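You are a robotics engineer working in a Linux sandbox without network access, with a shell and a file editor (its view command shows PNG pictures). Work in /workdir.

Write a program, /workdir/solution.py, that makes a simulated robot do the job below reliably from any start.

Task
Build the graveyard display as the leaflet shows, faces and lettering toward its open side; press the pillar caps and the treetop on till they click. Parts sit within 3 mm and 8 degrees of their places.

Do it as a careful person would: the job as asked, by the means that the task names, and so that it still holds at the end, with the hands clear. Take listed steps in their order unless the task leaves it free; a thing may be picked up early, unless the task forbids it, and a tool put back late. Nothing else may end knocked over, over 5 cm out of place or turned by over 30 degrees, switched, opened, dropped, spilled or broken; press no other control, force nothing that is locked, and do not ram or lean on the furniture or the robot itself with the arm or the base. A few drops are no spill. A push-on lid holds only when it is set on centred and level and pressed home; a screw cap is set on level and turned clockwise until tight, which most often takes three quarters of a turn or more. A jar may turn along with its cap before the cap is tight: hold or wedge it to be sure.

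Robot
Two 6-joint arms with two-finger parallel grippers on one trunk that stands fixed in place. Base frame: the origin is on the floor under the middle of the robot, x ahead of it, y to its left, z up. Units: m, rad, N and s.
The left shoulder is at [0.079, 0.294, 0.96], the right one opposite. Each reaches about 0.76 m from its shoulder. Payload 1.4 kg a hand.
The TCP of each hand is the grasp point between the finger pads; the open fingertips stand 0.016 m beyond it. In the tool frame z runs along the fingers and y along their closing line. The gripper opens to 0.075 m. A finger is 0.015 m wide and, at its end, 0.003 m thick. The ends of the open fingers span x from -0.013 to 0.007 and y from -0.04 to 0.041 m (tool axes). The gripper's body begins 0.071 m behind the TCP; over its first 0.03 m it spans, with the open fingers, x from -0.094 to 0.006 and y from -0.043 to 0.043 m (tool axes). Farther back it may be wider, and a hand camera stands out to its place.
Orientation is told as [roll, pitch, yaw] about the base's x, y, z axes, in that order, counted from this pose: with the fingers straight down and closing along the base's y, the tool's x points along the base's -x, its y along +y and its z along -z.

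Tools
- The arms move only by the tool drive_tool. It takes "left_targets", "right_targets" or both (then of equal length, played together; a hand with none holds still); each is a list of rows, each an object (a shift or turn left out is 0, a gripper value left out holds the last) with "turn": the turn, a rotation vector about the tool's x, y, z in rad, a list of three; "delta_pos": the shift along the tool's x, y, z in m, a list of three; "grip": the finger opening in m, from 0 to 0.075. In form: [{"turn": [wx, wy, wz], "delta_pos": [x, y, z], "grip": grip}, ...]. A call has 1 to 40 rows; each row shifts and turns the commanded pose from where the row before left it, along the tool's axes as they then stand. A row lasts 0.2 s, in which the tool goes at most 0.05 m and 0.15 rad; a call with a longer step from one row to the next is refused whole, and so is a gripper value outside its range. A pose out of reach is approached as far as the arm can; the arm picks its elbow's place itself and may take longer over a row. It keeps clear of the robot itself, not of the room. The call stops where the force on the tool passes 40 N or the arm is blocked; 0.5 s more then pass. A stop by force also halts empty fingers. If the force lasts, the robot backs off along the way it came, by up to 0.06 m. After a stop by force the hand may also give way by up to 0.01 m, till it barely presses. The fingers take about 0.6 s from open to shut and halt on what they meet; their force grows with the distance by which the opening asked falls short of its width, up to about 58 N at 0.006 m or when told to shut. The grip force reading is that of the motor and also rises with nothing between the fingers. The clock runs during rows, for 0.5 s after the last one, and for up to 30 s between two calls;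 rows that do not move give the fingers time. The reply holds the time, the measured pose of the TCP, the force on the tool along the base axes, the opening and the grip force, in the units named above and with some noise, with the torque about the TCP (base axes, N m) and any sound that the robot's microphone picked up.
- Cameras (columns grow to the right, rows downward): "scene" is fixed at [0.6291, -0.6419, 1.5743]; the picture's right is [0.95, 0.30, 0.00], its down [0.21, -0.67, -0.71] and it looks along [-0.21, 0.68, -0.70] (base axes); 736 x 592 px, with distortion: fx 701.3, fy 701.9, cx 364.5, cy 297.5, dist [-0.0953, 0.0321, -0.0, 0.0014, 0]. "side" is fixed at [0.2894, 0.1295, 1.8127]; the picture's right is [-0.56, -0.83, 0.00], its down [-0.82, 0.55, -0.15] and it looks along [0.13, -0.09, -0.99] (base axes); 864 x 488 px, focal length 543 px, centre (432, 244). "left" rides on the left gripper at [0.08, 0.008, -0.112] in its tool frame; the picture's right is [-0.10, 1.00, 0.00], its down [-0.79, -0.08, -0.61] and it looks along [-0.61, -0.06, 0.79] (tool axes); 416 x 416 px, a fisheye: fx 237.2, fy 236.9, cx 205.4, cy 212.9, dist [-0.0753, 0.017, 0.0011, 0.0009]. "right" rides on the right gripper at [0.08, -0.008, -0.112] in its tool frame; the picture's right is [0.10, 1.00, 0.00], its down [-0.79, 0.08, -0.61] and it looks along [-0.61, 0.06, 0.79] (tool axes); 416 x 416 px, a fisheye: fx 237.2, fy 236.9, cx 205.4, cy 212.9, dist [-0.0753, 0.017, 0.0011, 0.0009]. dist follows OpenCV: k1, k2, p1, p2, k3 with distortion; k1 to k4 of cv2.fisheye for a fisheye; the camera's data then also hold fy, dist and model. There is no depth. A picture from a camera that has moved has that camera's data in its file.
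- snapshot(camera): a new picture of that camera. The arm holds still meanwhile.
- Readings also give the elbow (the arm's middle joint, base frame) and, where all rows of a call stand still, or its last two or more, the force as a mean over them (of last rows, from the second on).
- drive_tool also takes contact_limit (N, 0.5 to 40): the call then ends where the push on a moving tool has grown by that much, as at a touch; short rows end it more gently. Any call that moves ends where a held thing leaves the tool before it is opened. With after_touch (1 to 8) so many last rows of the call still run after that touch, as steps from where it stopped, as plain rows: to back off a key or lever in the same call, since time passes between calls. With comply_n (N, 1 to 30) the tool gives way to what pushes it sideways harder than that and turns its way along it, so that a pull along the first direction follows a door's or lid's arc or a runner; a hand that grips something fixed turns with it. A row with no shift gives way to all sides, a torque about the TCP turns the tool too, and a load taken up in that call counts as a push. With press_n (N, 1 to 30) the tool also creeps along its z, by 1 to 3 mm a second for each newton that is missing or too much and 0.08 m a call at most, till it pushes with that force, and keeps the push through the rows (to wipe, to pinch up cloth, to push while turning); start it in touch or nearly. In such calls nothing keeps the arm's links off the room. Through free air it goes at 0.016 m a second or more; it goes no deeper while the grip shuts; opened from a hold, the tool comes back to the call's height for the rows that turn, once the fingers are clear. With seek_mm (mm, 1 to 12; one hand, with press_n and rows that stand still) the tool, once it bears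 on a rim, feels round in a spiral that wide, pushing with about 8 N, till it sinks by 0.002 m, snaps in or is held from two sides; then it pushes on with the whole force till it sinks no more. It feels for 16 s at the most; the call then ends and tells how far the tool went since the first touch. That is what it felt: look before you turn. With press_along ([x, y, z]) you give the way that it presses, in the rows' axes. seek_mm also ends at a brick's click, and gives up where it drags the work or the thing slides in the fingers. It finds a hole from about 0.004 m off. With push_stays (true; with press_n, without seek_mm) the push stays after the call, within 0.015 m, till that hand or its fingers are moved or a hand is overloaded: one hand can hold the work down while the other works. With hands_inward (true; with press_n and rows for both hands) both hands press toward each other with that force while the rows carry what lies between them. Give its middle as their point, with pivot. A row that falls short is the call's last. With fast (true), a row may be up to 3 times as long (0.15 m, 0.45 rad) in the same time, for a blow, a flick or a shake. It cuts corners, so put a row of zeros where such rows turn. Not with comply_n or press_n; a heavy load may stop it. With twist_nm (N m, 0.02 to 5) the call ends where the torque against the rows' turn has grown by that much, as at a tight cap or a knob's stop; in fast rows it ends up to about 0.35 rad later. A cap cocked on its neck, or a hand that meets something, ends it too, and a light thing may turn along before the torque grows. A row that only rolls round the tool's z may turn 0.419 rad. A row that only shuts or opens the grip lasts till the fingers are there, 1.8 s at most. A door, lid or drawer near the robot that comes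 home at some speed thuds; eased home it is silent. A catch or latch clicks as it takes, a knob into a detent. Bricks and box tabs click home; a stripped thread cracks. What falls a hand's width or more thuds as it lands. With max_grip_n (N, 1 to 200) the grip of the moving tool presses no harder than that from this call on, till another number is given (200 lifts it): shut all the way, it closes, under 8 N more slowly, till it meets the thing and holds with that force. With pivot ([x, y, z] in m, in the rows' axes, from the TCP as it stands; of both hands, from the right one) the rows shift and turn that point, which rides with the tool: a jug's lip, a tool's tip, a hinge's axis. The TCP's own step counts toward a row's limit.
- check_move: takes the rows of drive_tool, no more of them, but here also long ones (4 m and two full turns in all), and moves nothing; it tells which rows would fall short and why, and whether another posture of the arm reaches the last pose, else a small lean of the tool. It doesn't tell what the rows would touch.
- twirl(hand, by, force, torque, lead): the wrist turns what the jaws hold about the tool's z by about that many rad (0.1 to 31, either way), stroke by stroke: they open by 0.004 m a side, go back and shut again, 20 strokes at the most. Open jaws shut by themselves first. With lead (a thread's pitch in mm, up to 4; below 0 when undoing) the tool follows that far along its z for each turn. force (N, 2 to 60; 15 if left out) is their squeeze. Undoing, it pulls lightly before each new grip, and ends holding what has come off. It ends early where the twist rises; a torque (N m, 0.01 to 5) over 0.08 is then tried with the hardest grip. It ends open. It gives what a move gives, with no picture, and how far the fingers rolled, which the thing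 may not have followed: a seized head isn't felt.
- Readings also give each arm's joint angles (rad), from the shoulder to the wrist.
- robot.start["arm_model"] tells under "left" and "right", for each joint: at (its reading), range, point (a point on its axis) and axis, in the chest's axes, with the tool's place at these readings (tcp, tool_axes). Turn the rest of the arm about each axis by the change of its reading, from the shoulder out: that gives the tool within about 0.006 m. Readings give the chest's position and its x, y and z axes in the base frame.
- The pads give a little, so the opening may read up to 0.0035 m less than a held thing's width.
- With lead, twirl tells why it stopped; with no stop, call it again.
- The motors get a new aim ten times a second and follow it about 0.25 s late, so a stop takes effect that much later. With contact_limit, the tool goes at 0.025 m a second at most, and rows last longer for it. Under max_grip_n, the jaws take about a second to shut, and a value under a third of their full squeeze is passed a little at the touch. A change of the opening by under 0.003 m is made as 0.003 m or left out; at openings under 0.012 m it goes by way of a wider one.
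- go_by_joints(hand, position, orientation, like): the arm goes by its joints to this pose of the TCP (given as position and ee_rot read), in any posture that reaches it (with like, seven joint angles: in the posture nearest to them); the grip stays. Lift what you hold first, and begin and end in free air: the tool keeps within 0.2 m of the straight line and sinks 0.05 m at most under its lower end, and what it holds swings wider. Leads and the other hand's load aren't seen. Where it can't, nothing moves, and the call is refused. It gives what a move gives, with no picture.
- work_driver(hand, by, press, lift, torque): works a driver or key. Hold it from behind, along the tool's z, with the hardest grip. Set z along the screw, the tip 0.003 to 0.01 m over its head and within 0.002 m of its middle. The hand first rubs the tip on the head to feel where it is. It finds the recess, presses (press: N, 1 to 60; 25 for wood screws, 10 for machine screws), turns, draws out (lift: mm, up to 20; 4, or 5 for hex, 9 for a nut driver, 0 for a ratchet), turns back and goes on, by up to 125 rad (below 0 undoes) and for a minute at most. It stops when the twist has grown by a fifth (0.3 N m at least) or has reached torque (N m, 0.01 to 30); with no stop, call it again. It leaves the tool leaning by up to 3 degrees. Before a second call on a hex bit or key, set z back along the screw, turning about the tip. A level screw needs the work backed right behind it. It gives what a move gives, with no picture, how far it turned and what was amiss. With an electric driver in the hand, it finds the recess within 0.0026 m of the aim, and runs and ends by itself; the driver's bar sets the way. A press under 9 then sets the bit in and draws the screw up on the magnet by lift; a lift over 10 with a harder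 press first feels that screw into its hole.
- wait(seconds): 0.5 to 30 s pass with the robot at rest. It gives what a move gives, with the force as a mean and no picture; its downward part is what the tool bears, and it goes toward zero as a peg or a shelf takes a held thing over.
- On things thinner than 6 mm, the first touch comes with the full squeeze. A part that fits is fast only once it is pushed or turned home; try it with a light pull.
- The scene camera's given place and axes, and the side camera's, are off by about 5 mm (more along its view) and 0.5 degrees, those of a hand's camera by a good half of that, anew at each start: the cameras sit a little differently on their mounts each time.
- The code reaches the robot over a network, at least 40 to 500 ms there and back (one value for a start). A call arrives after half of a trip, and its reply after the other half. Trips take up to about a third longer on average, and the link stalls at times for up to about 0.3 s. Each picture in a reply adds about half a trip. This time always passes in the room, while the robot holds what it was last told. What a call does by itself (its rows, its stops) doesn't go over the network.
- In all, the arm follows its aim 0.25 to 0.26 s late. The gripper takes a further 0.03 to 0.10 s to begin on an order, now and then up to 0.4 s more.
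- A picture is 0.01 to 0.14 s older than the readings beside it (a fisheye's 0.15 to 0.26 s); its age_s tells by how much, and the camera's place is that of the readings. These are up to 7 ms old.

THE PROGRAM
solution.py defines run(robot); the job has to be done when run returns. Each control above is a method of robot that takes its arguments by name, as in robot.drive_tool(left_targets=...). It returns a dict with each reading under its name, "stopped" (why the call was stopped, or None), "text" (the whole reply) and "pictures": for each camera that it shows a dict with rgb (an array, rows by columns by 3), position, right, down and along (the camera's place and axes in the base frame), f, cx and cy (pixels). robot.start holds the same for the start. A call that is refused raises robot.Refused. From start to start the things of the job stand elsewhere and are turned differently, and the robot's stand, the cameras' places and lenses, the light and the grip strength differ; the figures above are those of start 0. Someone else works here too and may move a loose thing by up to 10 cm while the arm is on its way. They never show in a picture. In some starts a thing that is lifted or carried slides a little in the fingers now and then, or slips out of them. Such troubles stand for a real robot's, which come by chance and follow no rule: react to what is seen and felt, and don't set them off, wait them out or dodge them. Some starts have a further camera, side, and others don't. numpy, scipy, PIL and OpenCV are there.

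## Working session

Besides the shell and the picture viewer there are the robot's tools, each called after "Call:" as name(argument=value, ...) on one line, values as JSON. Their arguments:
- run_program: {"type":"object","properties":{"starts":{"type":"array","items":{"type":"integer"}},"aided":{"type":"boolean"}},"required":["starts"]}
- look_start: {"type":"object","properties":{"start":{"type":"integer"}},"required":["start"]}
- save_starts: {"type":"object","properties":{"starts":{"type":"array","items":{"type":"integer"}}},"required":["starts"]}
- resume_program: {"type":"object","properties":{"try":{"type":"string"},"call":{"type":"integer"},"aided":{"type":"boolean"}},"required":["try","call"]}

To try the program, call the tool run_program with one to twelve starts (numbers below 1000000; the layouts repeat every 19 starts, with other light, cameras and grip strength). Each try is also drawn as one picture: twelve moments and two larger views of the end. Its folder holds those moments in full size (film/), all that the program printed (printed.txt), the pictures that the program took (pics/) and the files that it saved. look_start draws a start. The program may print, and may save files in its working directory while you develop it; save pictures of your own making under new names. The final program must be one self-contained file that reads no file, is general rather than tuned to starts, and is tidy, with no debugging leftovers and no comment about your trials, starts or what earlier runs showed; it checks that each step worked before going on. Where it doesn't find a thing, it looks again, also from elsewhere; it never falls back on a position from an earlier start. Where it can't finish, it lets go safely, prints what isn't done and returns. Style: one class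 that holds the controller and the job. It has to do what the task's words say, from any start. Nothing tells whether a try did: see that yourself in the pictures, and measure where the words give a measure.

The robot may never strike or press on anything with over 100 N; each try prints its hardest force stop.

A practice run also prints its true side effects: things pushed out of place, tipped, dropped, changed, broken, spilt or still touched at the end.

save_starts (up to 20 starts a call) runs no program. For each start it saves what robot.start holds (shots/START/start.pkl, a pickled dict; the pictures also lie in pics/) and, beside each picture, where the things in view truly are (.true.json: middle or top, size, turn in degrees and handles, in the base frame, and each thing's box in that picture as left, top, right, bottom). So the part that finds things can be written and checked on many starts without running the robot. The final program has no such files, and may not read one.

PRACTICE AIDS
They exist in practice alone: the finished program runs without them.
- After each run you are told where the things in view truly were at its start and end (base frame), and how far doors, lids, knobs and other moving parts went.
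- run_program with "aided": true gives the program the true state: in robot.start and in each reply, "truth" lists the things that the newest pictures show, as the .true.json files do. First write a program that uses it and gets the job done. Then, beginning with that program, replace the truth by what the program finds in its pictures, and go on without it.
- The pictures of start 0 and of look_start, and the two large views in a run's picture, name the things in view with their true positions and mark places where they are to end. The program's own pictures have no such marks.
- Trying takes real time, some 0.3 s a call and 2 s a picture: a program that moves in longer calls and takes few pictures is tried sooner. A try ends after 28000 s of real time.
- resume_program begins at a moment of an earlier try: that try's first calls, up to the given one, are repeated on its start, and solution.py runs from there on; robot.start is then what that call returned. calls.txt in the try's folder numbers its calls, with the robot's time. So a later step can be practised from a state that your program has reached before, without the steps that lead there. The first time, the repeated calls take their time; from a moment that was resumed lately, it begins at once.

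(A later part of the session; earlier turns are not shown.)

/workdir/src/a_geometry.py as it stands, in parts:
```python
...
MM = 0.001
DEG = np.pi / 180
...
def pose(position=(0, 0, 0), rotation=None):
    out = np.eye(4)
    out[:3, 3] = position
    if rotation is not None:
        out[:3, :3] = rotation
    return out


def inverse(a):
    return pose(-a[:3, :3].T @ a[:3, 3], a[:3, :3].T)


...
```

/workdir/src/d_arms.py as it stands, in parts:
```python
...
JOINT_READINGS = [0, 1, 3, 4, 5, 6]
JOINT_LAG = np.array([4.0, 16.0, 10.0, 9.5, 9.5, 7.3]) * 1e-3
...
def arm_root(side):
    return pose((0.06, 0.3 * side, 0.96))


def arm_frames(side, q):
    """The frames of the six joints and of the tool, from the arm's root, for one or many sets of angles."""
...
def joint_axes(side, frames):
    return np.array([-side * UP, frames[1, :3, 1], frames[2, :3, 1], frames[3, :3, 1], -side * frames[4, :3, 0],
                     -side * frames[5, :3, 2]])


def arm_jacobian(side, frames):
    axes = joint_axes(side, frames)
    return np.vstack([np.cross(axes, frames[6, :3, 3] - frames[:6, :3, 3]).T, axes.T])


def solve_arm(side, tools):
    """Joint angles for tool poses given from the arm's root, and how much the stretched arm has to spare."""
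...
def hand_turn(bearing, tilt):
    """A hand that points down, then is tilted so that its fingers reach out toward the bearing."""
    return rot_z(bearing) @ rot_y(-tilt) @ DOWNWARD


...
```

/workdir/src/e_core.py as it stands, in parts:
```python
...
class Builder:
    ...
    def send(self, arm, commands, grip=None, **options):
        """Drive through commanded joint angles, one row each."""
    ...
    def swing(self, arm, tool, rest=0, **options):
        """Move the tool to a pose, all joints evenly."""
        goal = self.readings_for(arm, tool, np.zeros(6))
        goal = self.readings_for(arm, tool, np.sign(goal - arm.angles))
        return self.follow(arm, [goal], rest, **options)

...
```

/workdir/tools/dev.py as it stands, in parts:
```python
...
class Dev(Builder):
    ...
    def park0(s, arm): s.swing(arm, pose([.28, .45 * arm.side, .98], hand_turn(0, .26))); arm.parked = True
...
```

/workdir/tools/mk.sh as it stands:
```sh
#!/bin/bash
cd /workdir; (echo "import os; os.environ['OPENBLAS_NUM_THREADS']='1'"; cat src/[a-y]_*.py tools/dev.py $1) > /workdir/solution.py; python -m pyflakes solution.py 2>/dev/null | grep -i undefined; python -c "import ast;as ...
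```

View /workdir/tmp/a.png

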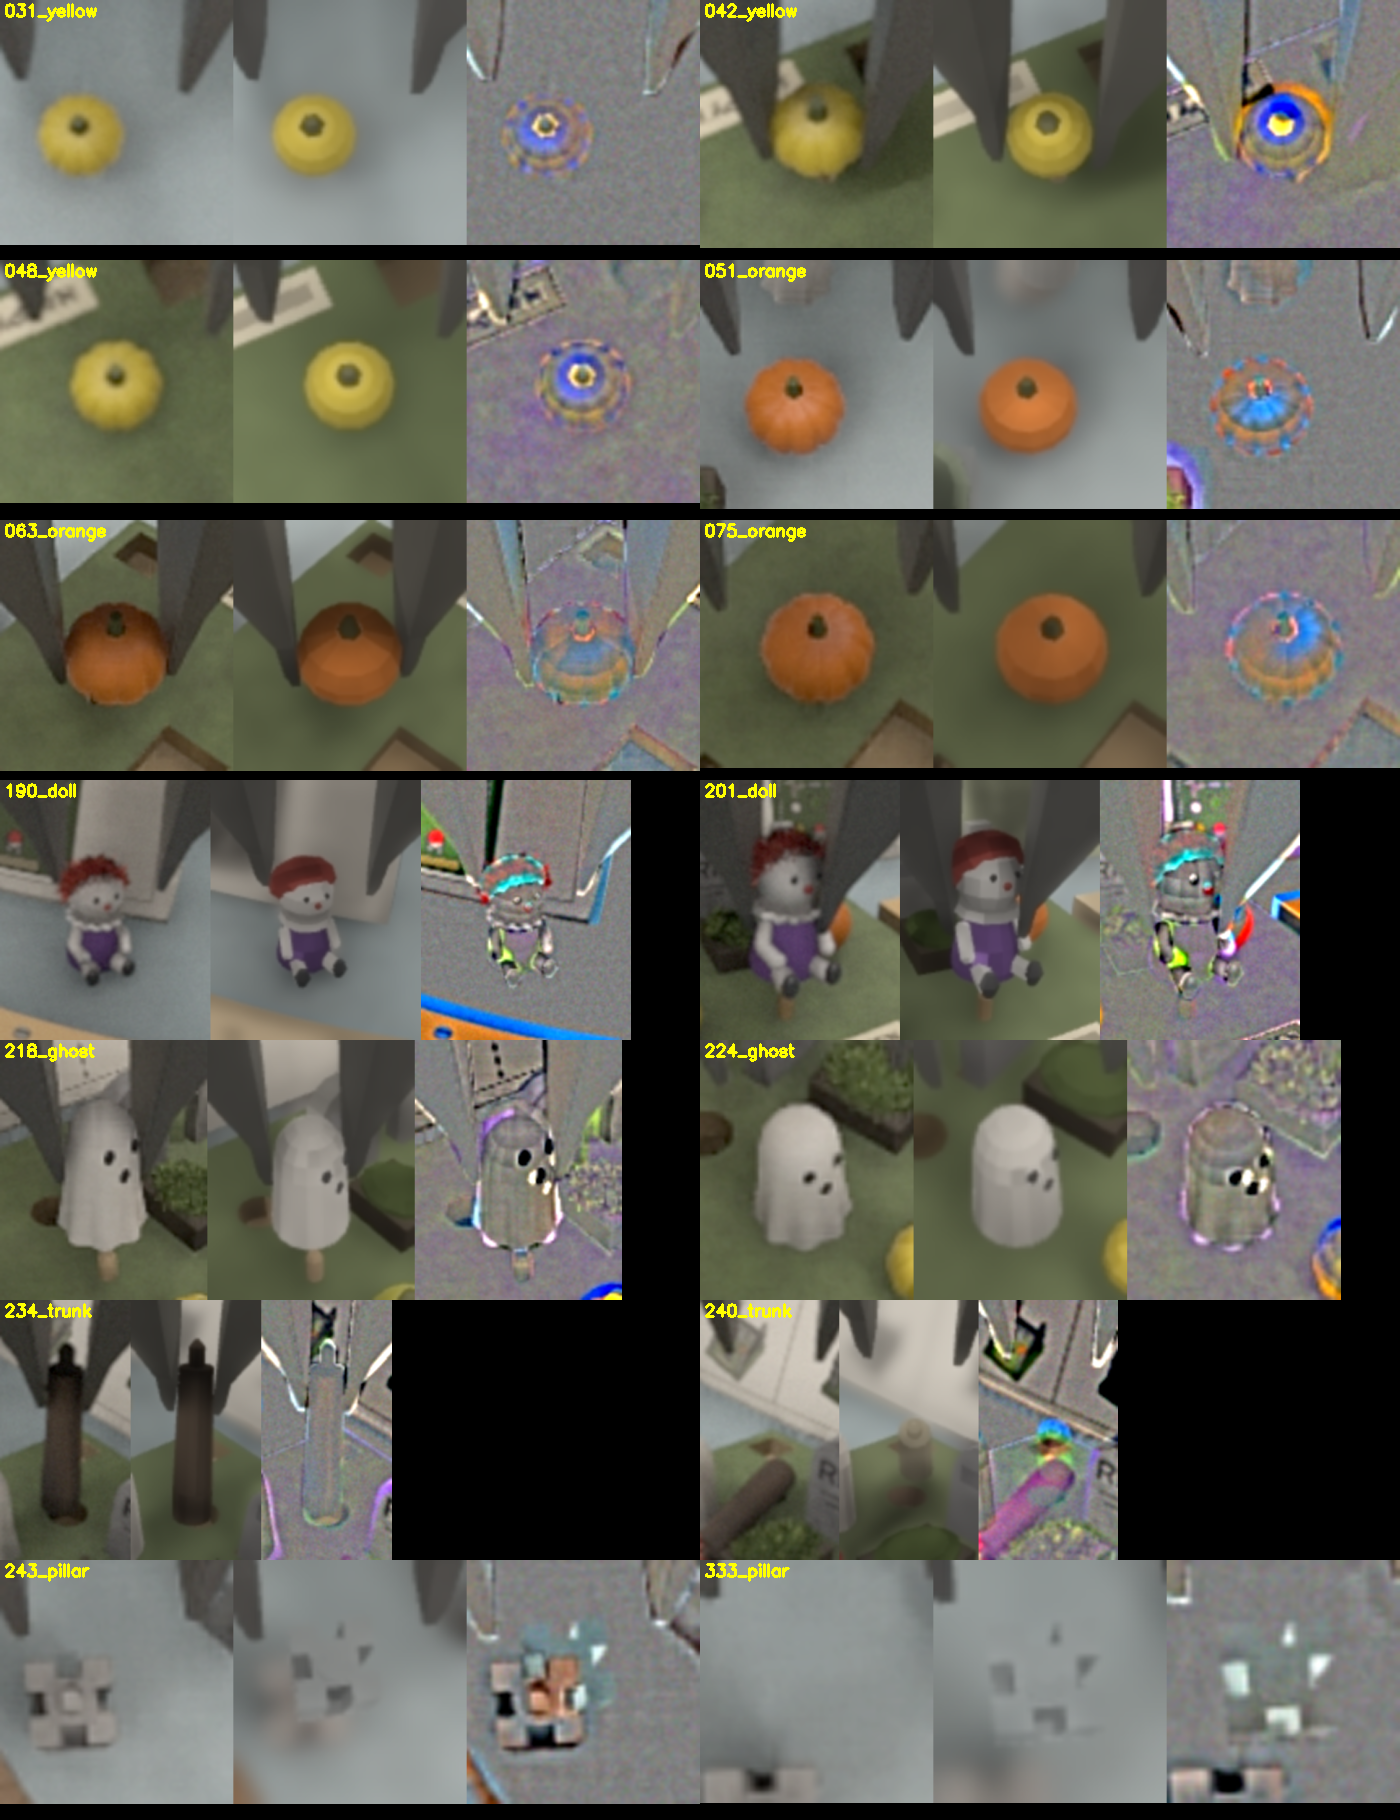

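```bash
cd /workdir
cat > tmp/e9.py <<'E'
import itertools
def run(robot):
    s=Dev(robot); L,R=s.arms; s.park0(R); out=[]
    for pi,(p,b,t) in enumerate((((.42,.05,.90),-30,0),((.52,.05,.90),-20,30))):
        T=pose(p,hand_turn(b*DEG,t*DEG)); s.swing(L,T,1)
        q=solve_arm(1,inverse(arm_root(1))@T)[0]; fr=arm_frames(1,q); J=arm_jacobian(1,fr); ax=joint_axes(1,fr)[3:]
        for vi,(up,rot,rows,ease,one) in enumerate(((12,2,5,1,0),(12,2,2,1,0),(12,2,9,1,0),(20,4,5,1,0),(12,2,5,1,1),(12,2,3,0,0),(12,2,5,2,0),(8,1.2,4,1,0))):
            best=None
            for sg in itertools.product((-1,1),repeat=3):
                for dz in (1,):
                    A=np.zeros((6,6)); A[:3]=J[:3]; A[3:,3:]=np.eye(3)
                    d=np.linalg.solve(A,np.r_[0,0,up*MM,np.array(sg)*rot*DEG]); sc=np.min(np.abs(d)/JOINT_LAG)
                    if best is None or sc>best[0]: best=(sc,d)
            d=best[1]; w=np.sign(d)
            k=np.linspace(0,1,rows+1)[1:]; sh=[k,np.sin(k*np.pi/2),1-(1-k)**3][ease]
            U=[q+d*a+w*JOINT_LAG for a in (.6,1)]; D=[q+d*(1-a)-w*JOINT_LAG for a in sh]
            for n in range(10):
                if one: r=s.send(L,U+U[-1:]+D)
                else: s.send(L,U); r=s.send(L,D)
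                out.append((pi,vi,n,q,d,np.array(r['left_position'])-p,np.array(r['left_joint angles'])[JOINT_READINGS]-q,np.r_[r['left_ft_force'],r['left_ft_torque']]))
            E=np.array([o[5] for o in out[-9:]])*1e3; Q=np.array([o[6] for o in out[-9:]])*1e3
            print(pi,vi,'mean',E.mean(0),'sd',np.diff(E,axis=0).std(0)/1.41,'q',(Q*-w).mean(0).round(1),(np.diff(Q,axis=0).std(0)/1.41).round(1))
    pickle.dump(out,open('out.pkl','wb'))
E
tools/mk.sh tmp/e9.py
```

```text
(no output)
```

Call:
run_program(starts=[1,3], aided=true)

```text
start 1: the program ran to its end; ended at 426 s after 303 calls; force stops 0; side effects: none; picture: runs/019_start1/film.png
truly, at the start (base frame, m): display plinth middle [0.456, 0.021, 0.753], turned -91.0 degrees; stone pillar middle [0.563, 0.245, 0.772], turned 86.0 degrees; stone pillar middle [0.279, 0.262, 0.772], turned -115.0 degrees; stone pillar middle [0.284, 0.193, 0.772], turned 37.0 degrees; stone pillar middle [0.339, 0.22, 0.772], turned 169.0 degrees; fence panel middle [0.535, 0.205, 0.766], turned -90.0 degrees; fence panel middle [0.497, 0.205, 0.766], turned -90.0 degrees; fence panel middle [0.459, 0.205, 0.766], turned -90.0 degrees; headstone middle [0.567, -0.131, 0.767], turned 146.0 degrees; stone cross middle [0.5, -0.191, 0.773], turned -90.0 degrees; tree trunk middle [0.5, -0.245, 0.78], turned -90.0 degrees; moss mound middle [0.275, -0.075, 0.753], turned -167.0 degrees; orange model pumpkin middle [0.354, -0.195, 0.755], turned -104.0 degrees; yellow model pumpkin middle [0.636, -0.271, 0.752], turned 127.0 degrees; model ghost middle [0.391, -0.1, 0.76], turned 51.0 degrees; tiny doll middle [0.3, -0.212, 0.762], turned 9.0 degrees
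truly, at the end (base frame, m): display plinth middle [0.456, 0.021, 0.753], turned -91.0 degrees; stone pillar middle [0.563, 0.245, 0.772], turned 86.0 degrees; stone pillar middle [0.279, 0.262, 0.772], turned -115.0 degrees; stone pillar middle [0.284, 0.193, 0.772], turned 37.0 degrees; stone pillar middle [0.339, 0.22, 0.772], turned 169.0 degrees; fence panel middle [0.535, 0.205, 0.766], turned -90.0 degrees; fence panel middle [0.497, 0.205, 0.766], turned -90.0 degrees; fence panel middle [0.459, 0.205, 0.766], turned -90.0 degrees; headstone middle [0.567, -0.131, 0.767], turned 146.0 degrees; stone cross middle [0.5, -0.191, 0.773], turned -90.0 degrees; tree trunk middle [0.5, -0.245, 0.78], turned -90.0 degrees; moss mound middle [0.275, -0.075, 0.753], turned -167.0 degrees; orange model pumpkin middle [0.354, -0.195, 0.755], turned -104.0 degrees; yellow model pumpkin middle [0.636, -0.271, 0.752], turned 127.0 degrees; model ghost middle [0.391, -0.1, 0.76], turned 51.0 degrees; tiny doll middle [0.3, -0.212, 0.762], turned 9.0 degrees
0 0 mean [-0.86  0.38  0.97] sd [0.77 0.37 0.63] q [-0.5 -4.3 -4.5  0.2 -4.   1. ] [0.8 5.8 9.9 5.3 1.1 2.1]
0 1 mean [-0.51  1.59  2.92] sd [0.57 0.44 1.26] q [ -2.8 -10.9  -7.7   1.1  -1.6   4.7] [1.3 5.6 8.2 4.2 2.5 2.3]
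0 2 mean [-1.97  2.17  2.98] sd [0.33 0.31 0.33] q [ -3.3 -15.2 -17.1  -0.2  -3.9   0.7] [1.1 4.  6.5 4.5 1.8 2.9]
0 3 mean [-2.43  1.42  3.19] sd [0.48 0.51 0.5 ] q [ -1.1 -16.4 -18.7  -1.1  -3.9  -3.2] [1.1 3.9 6.5 3.5 1.5 2. ]
0 4 mean [-2.88  1.7   4.02] sd [0.41 0.49 0.29] q [ -1.2 -16.2 -14.2   5.3  -4.4  -2. ] [1.3 4.7 9.5 5.9 2.5 2.8]
0 5 mean [-3.42  2.8   4.98] sd [0.38 0.49 1.18] q [ -2.6 -29.1 -33.3  -5.3  -4.6   1.1] [0.7 4.6 8.4 4.8 0.8 1.5]
0 6 mean [-4.2   3.39  5.93] sd [0.29 0.33 1.28] q [ -2.8 -31.5 -34.4  -2.   -4.9   0.7] [0.9 3.9 3.7 2.7 1.4 1.7]
0 7 mean [-4.13  3.22  5.96] sd [0.56 0.27 1.12] q [ -2.6 -30.1 -31.8  -0.2  -5.9   0. ] [1.  6.6 9.1 6.4 1.9 2.4]
1 0 mean [-3.64  2.46  3.61] sd [0.66 0.4  0.57] q [ -2.6 -21.7 -22.8  -1.4  -6.   -2.4] [1.2 3.4 6.2 4.7 3.2 2.7]
1 1 mean [-3.42  3.16  4.91] sd [0.91 0.26 1.29] q [ -3.  -27.3 -27.7  -5.5  -3.   -0. ] [1.5 3.9 4.2 5.3 1.9 1.8]
1 2 mean [-4.08  2.58  4.49] sd [0.31 0.59 0.38] q [ -2.8 -28.1 -30.7  -7.   -7.2  -0. ] [1.4 4.2 5.7 4.1 2.5 0.9]
1 3 mean [-3.57  2.73  3.7 ] sd [0.35 0.72 0.34] q [ -3.8 -26.3 -31.1  -9.5  -7.2  -0.8] [1.8 1.7 3.4 2.8 2.6 1. ]
1 4 mean [-3.63  2.8   3.59] sd [0.49 0.7  0.39] q [ -3.3 -26.3 -31.2  -9.5  -5.9  -1.7] [2.1 1.8 2.3 2.8 2.3 2.9]
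1 5 mean [-3.84  3.51  3.9 ] sd [0.65 0.51 0.69] q [ -3.8 -28.2 -33.2  -9.1  -4.9   0.3] [1.5 2.9 4.5 2.9 1.9 1.8]
1 6 mean [-3.63  2.88  4.99] sd [0.44 0.56 0.56] q [ -1.7 -26.9 -27.6  -4.4  -0.2  -4. ] [1.9 2.5 4.4 4.1 3.1 2.5]
1 7 mean [-3.1   1.77  6.46] sd [0.45 0.42 1.23] q [ -0.8 -25.  -18.3   0.7  -0.2  -6.4] [1.4 2.9 2.5 1.6 3.6 0.9]

start 3: the program ran to its end; ended at 439 s after 303 calls; force stops 0; side effects: none; picture: runs/019_start3/film.png
truly, at the start (base frame, m): display plinth middle [0.494, 0.046, 0.753], turned -89.0 degrees; stone pillar middle [0.405, 0.186, 0.772], turned -5.0 degrees; stone pillar middle [0.285, 0.21, 0.772], turned -171.0 degrees; stone pillar middle [0.321, 0.288, 0.772], turned -166.0 degrees; stone pillar middle [0.267, 0.292, 0.772], turned 152.0 degrees; fence panel middle [0.535, 0.255, 0.766], turned -90.0 degrees; fence panel middle [0.497, 0.255, 0.766], turned -90.0 degrees; fence panel middle [0.459, 0.255, 0.766], turned -90.0 degrees; headstone middle [0.425, -0.131, 0.767], turned 92.0 degrees; stone cross middle [0.5, -0.141, 0.773], turned -90.0 degrees; tree trunk middle [0.5, -0.195, 0.78], turned -90.0 degrees; moss mound middle [0.274, -0.113, 0.753], turned -52.0 degrees; orange model pumpkin middle [0.325, -0.113, 0.755], turned -89.0 degrees; yellow model pumpkin middle [0.403, -0.198, 0.752], turned -156.0 degrees; model ghost middle [0.368, -0.076, 0.76], turned -90.0 degrees; tiny doll middle [0.572, -0.122, 0.762], turned -49.0 degrees
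truly, at the end (base frame, m): display plinth middle [0.494, 0.046, 0.753], turned -89.0 degrees; stone pillar middle [0.405, 0.186, 0.772], turned -5.0 degrees; stone pillar middle [0.285, 0.21, 0.772], turned -171.0 degrees; stone pillar middle [0.321, 0.288, 0.772], turned -166.0 degrees; stone pillar middle [0.267, 0.292, 0.772], turned 152.0 degrees; fence panel middle [0.535, 0.255, 0.766], turned -90.0 degrees; fence panel middle [0.497, 0.255, 0.766], turned -90.0 degrees; fence panel middle [0.459, 0.255, 0.766], turned -90.0 degrees; headstone middle [0.425, -0.131, 0.767], turned 92.0 degrees; stone cross middle [0.5, -0.141, 0.773], turned -90.0 degrees; tree trunk middle [0.5, -0.195, 0.78], turned -90.0 degrees; moss mound middle [0.274, -0.113, 0.753], turned -52.0 degrees; orange model pumpkin middle [0.325, -0.113, 0.755], turned -89.0 degrees; yellow model pumpkin middle [0.403, -0.198, 0.752], turned -156.0 degrees; model ghost middle [0.368, -0.076, 0.76], turned -90.0 degrees; tiny doll middle [0.572, -0.122, 0.762], turned -49.0 degrees
0 0 mean [0.27 0.09 1.19] sd [0.56 0.6  0.84] q [-0.5 -0.2  3.9  2.8 -0.2  2. ] [1.  2.8 5.5 2.  1.1 1.7]
0 1 mean [1.21 1.24 3.71] sd [0.9  0.63 1.21] q [-3.3 -9.3 -0.9 -0.5  1.2  3.6] [1.7 4.8 3.9 4.5 1.4 1.4]
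0 2 mean [-0.41  1.46  2.8 ] sd [0.56 0.41 0.52] q [-1.4 -9.  -5.7  1.2  0.8  0.9] [1.1 1.9 2.5 2.5 1.7 2.2]
0 3 mean [-0.87  0.94  3.11] sd [0.71 0.37 0.61] q [ -0.9 -11.4  -8.9   0.1  -0.9  -1.3] [ 1.1  4.8 10.7  6.3  3.2  1.4]
0 4 mean [-1.51  1.08  4.5 ] sd [0.55 0.51 0.83] q [ -1.3 -17.3 -14.2  -0.6  -2.9  -2.1] [1.2 3.4 4.6 2.5 1.6 1.9]
0 5 mean [-2.14  2.19  4.06] sd [1.01 0.62 0.69] q [ -1.8 -18.9 -19.4  -0.1  -1.2  -0.9] [2.  4.5 9.8 6.  2.  2.5]
0 6 mean [-2.97  2.97  5.19] sd [0.59 0.29 0.58] q [ -2.8 -25.6 -26.4  -1.3  -2.5   0.3] [1.  3.3 4.2 2.9 1.4 1.8]
0 7 mean [-3.    2.83  5.64] sd [0.37 0.63 0.82] q [ -3.3 -29.2 -31.4  -4.7  -4.   -1.1] [1.9 3.5 6.8 3.2 1.4 2.2]
1 0 mean [-2.49  2.43  5.06] sd [0.28 0.46 0.45] q [ -2.2 -20.2 -14.    2.8  -2.1  -2.6] [1.2 3.4 5.4 3.3 2.4 1.6]
1 1 mean [-2.31  2.81  6.38] sd [0.65 0.51 1.28] q [ -2.4 -27.7 -23.2  -5.1   0.   -1.1] [1.3 3.6 4.3 4.5 2.1 1.1]
1 2 mean [-2.56  2.5   5.2 ] sd [0.39 0.35 0.32] q [ -2.2 -23.9 -21.2  -3.3  -1.9  -2.8] [0.9 3.  7.  7.  2.2 2.4]
1 3 mean [-2.29  2.72  4.67] sd [0.31 0.41 0.66] q [ -3.3 -24.2 -23.5  -6.7  -2.2  -2.1] [1.  3.5 5.3 4.8 1.9 2.4]
1 4 mean [-2.34  2.6   4.78] sd [0.34 0.69 0.67] q [ -2.8 -24.1 -23.3  -6.2  -2.5  -1.6] [0.9 1.6 3.9 4.4 2.9 1.7]
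1 5 mean [-2.44  3.26  4.86] sd [0.27 0.85 0.82] q [ -3.6 -25.9 -26.3  -7.8  -1.1  -1.6] [1.2 2.6 3.7 5.1 2.  2.2]
1 6 mean [-2.08  2.93  6.49] sd [0.3  0.44 1.13] q [ -1.7 -24.1 -17.3   0.2   3.7  -3.8] [0.4 2.9 2.5 1.9 2.1 1.7]
1 7 mean [-1.82  1.47  7.32] sd [0.63 0.41 0.42] q [ -1.  -21.3 -10.    4.5   0.9  -4.8] [0.2 3.6 5.2 2.8 3.1 2.7]
```

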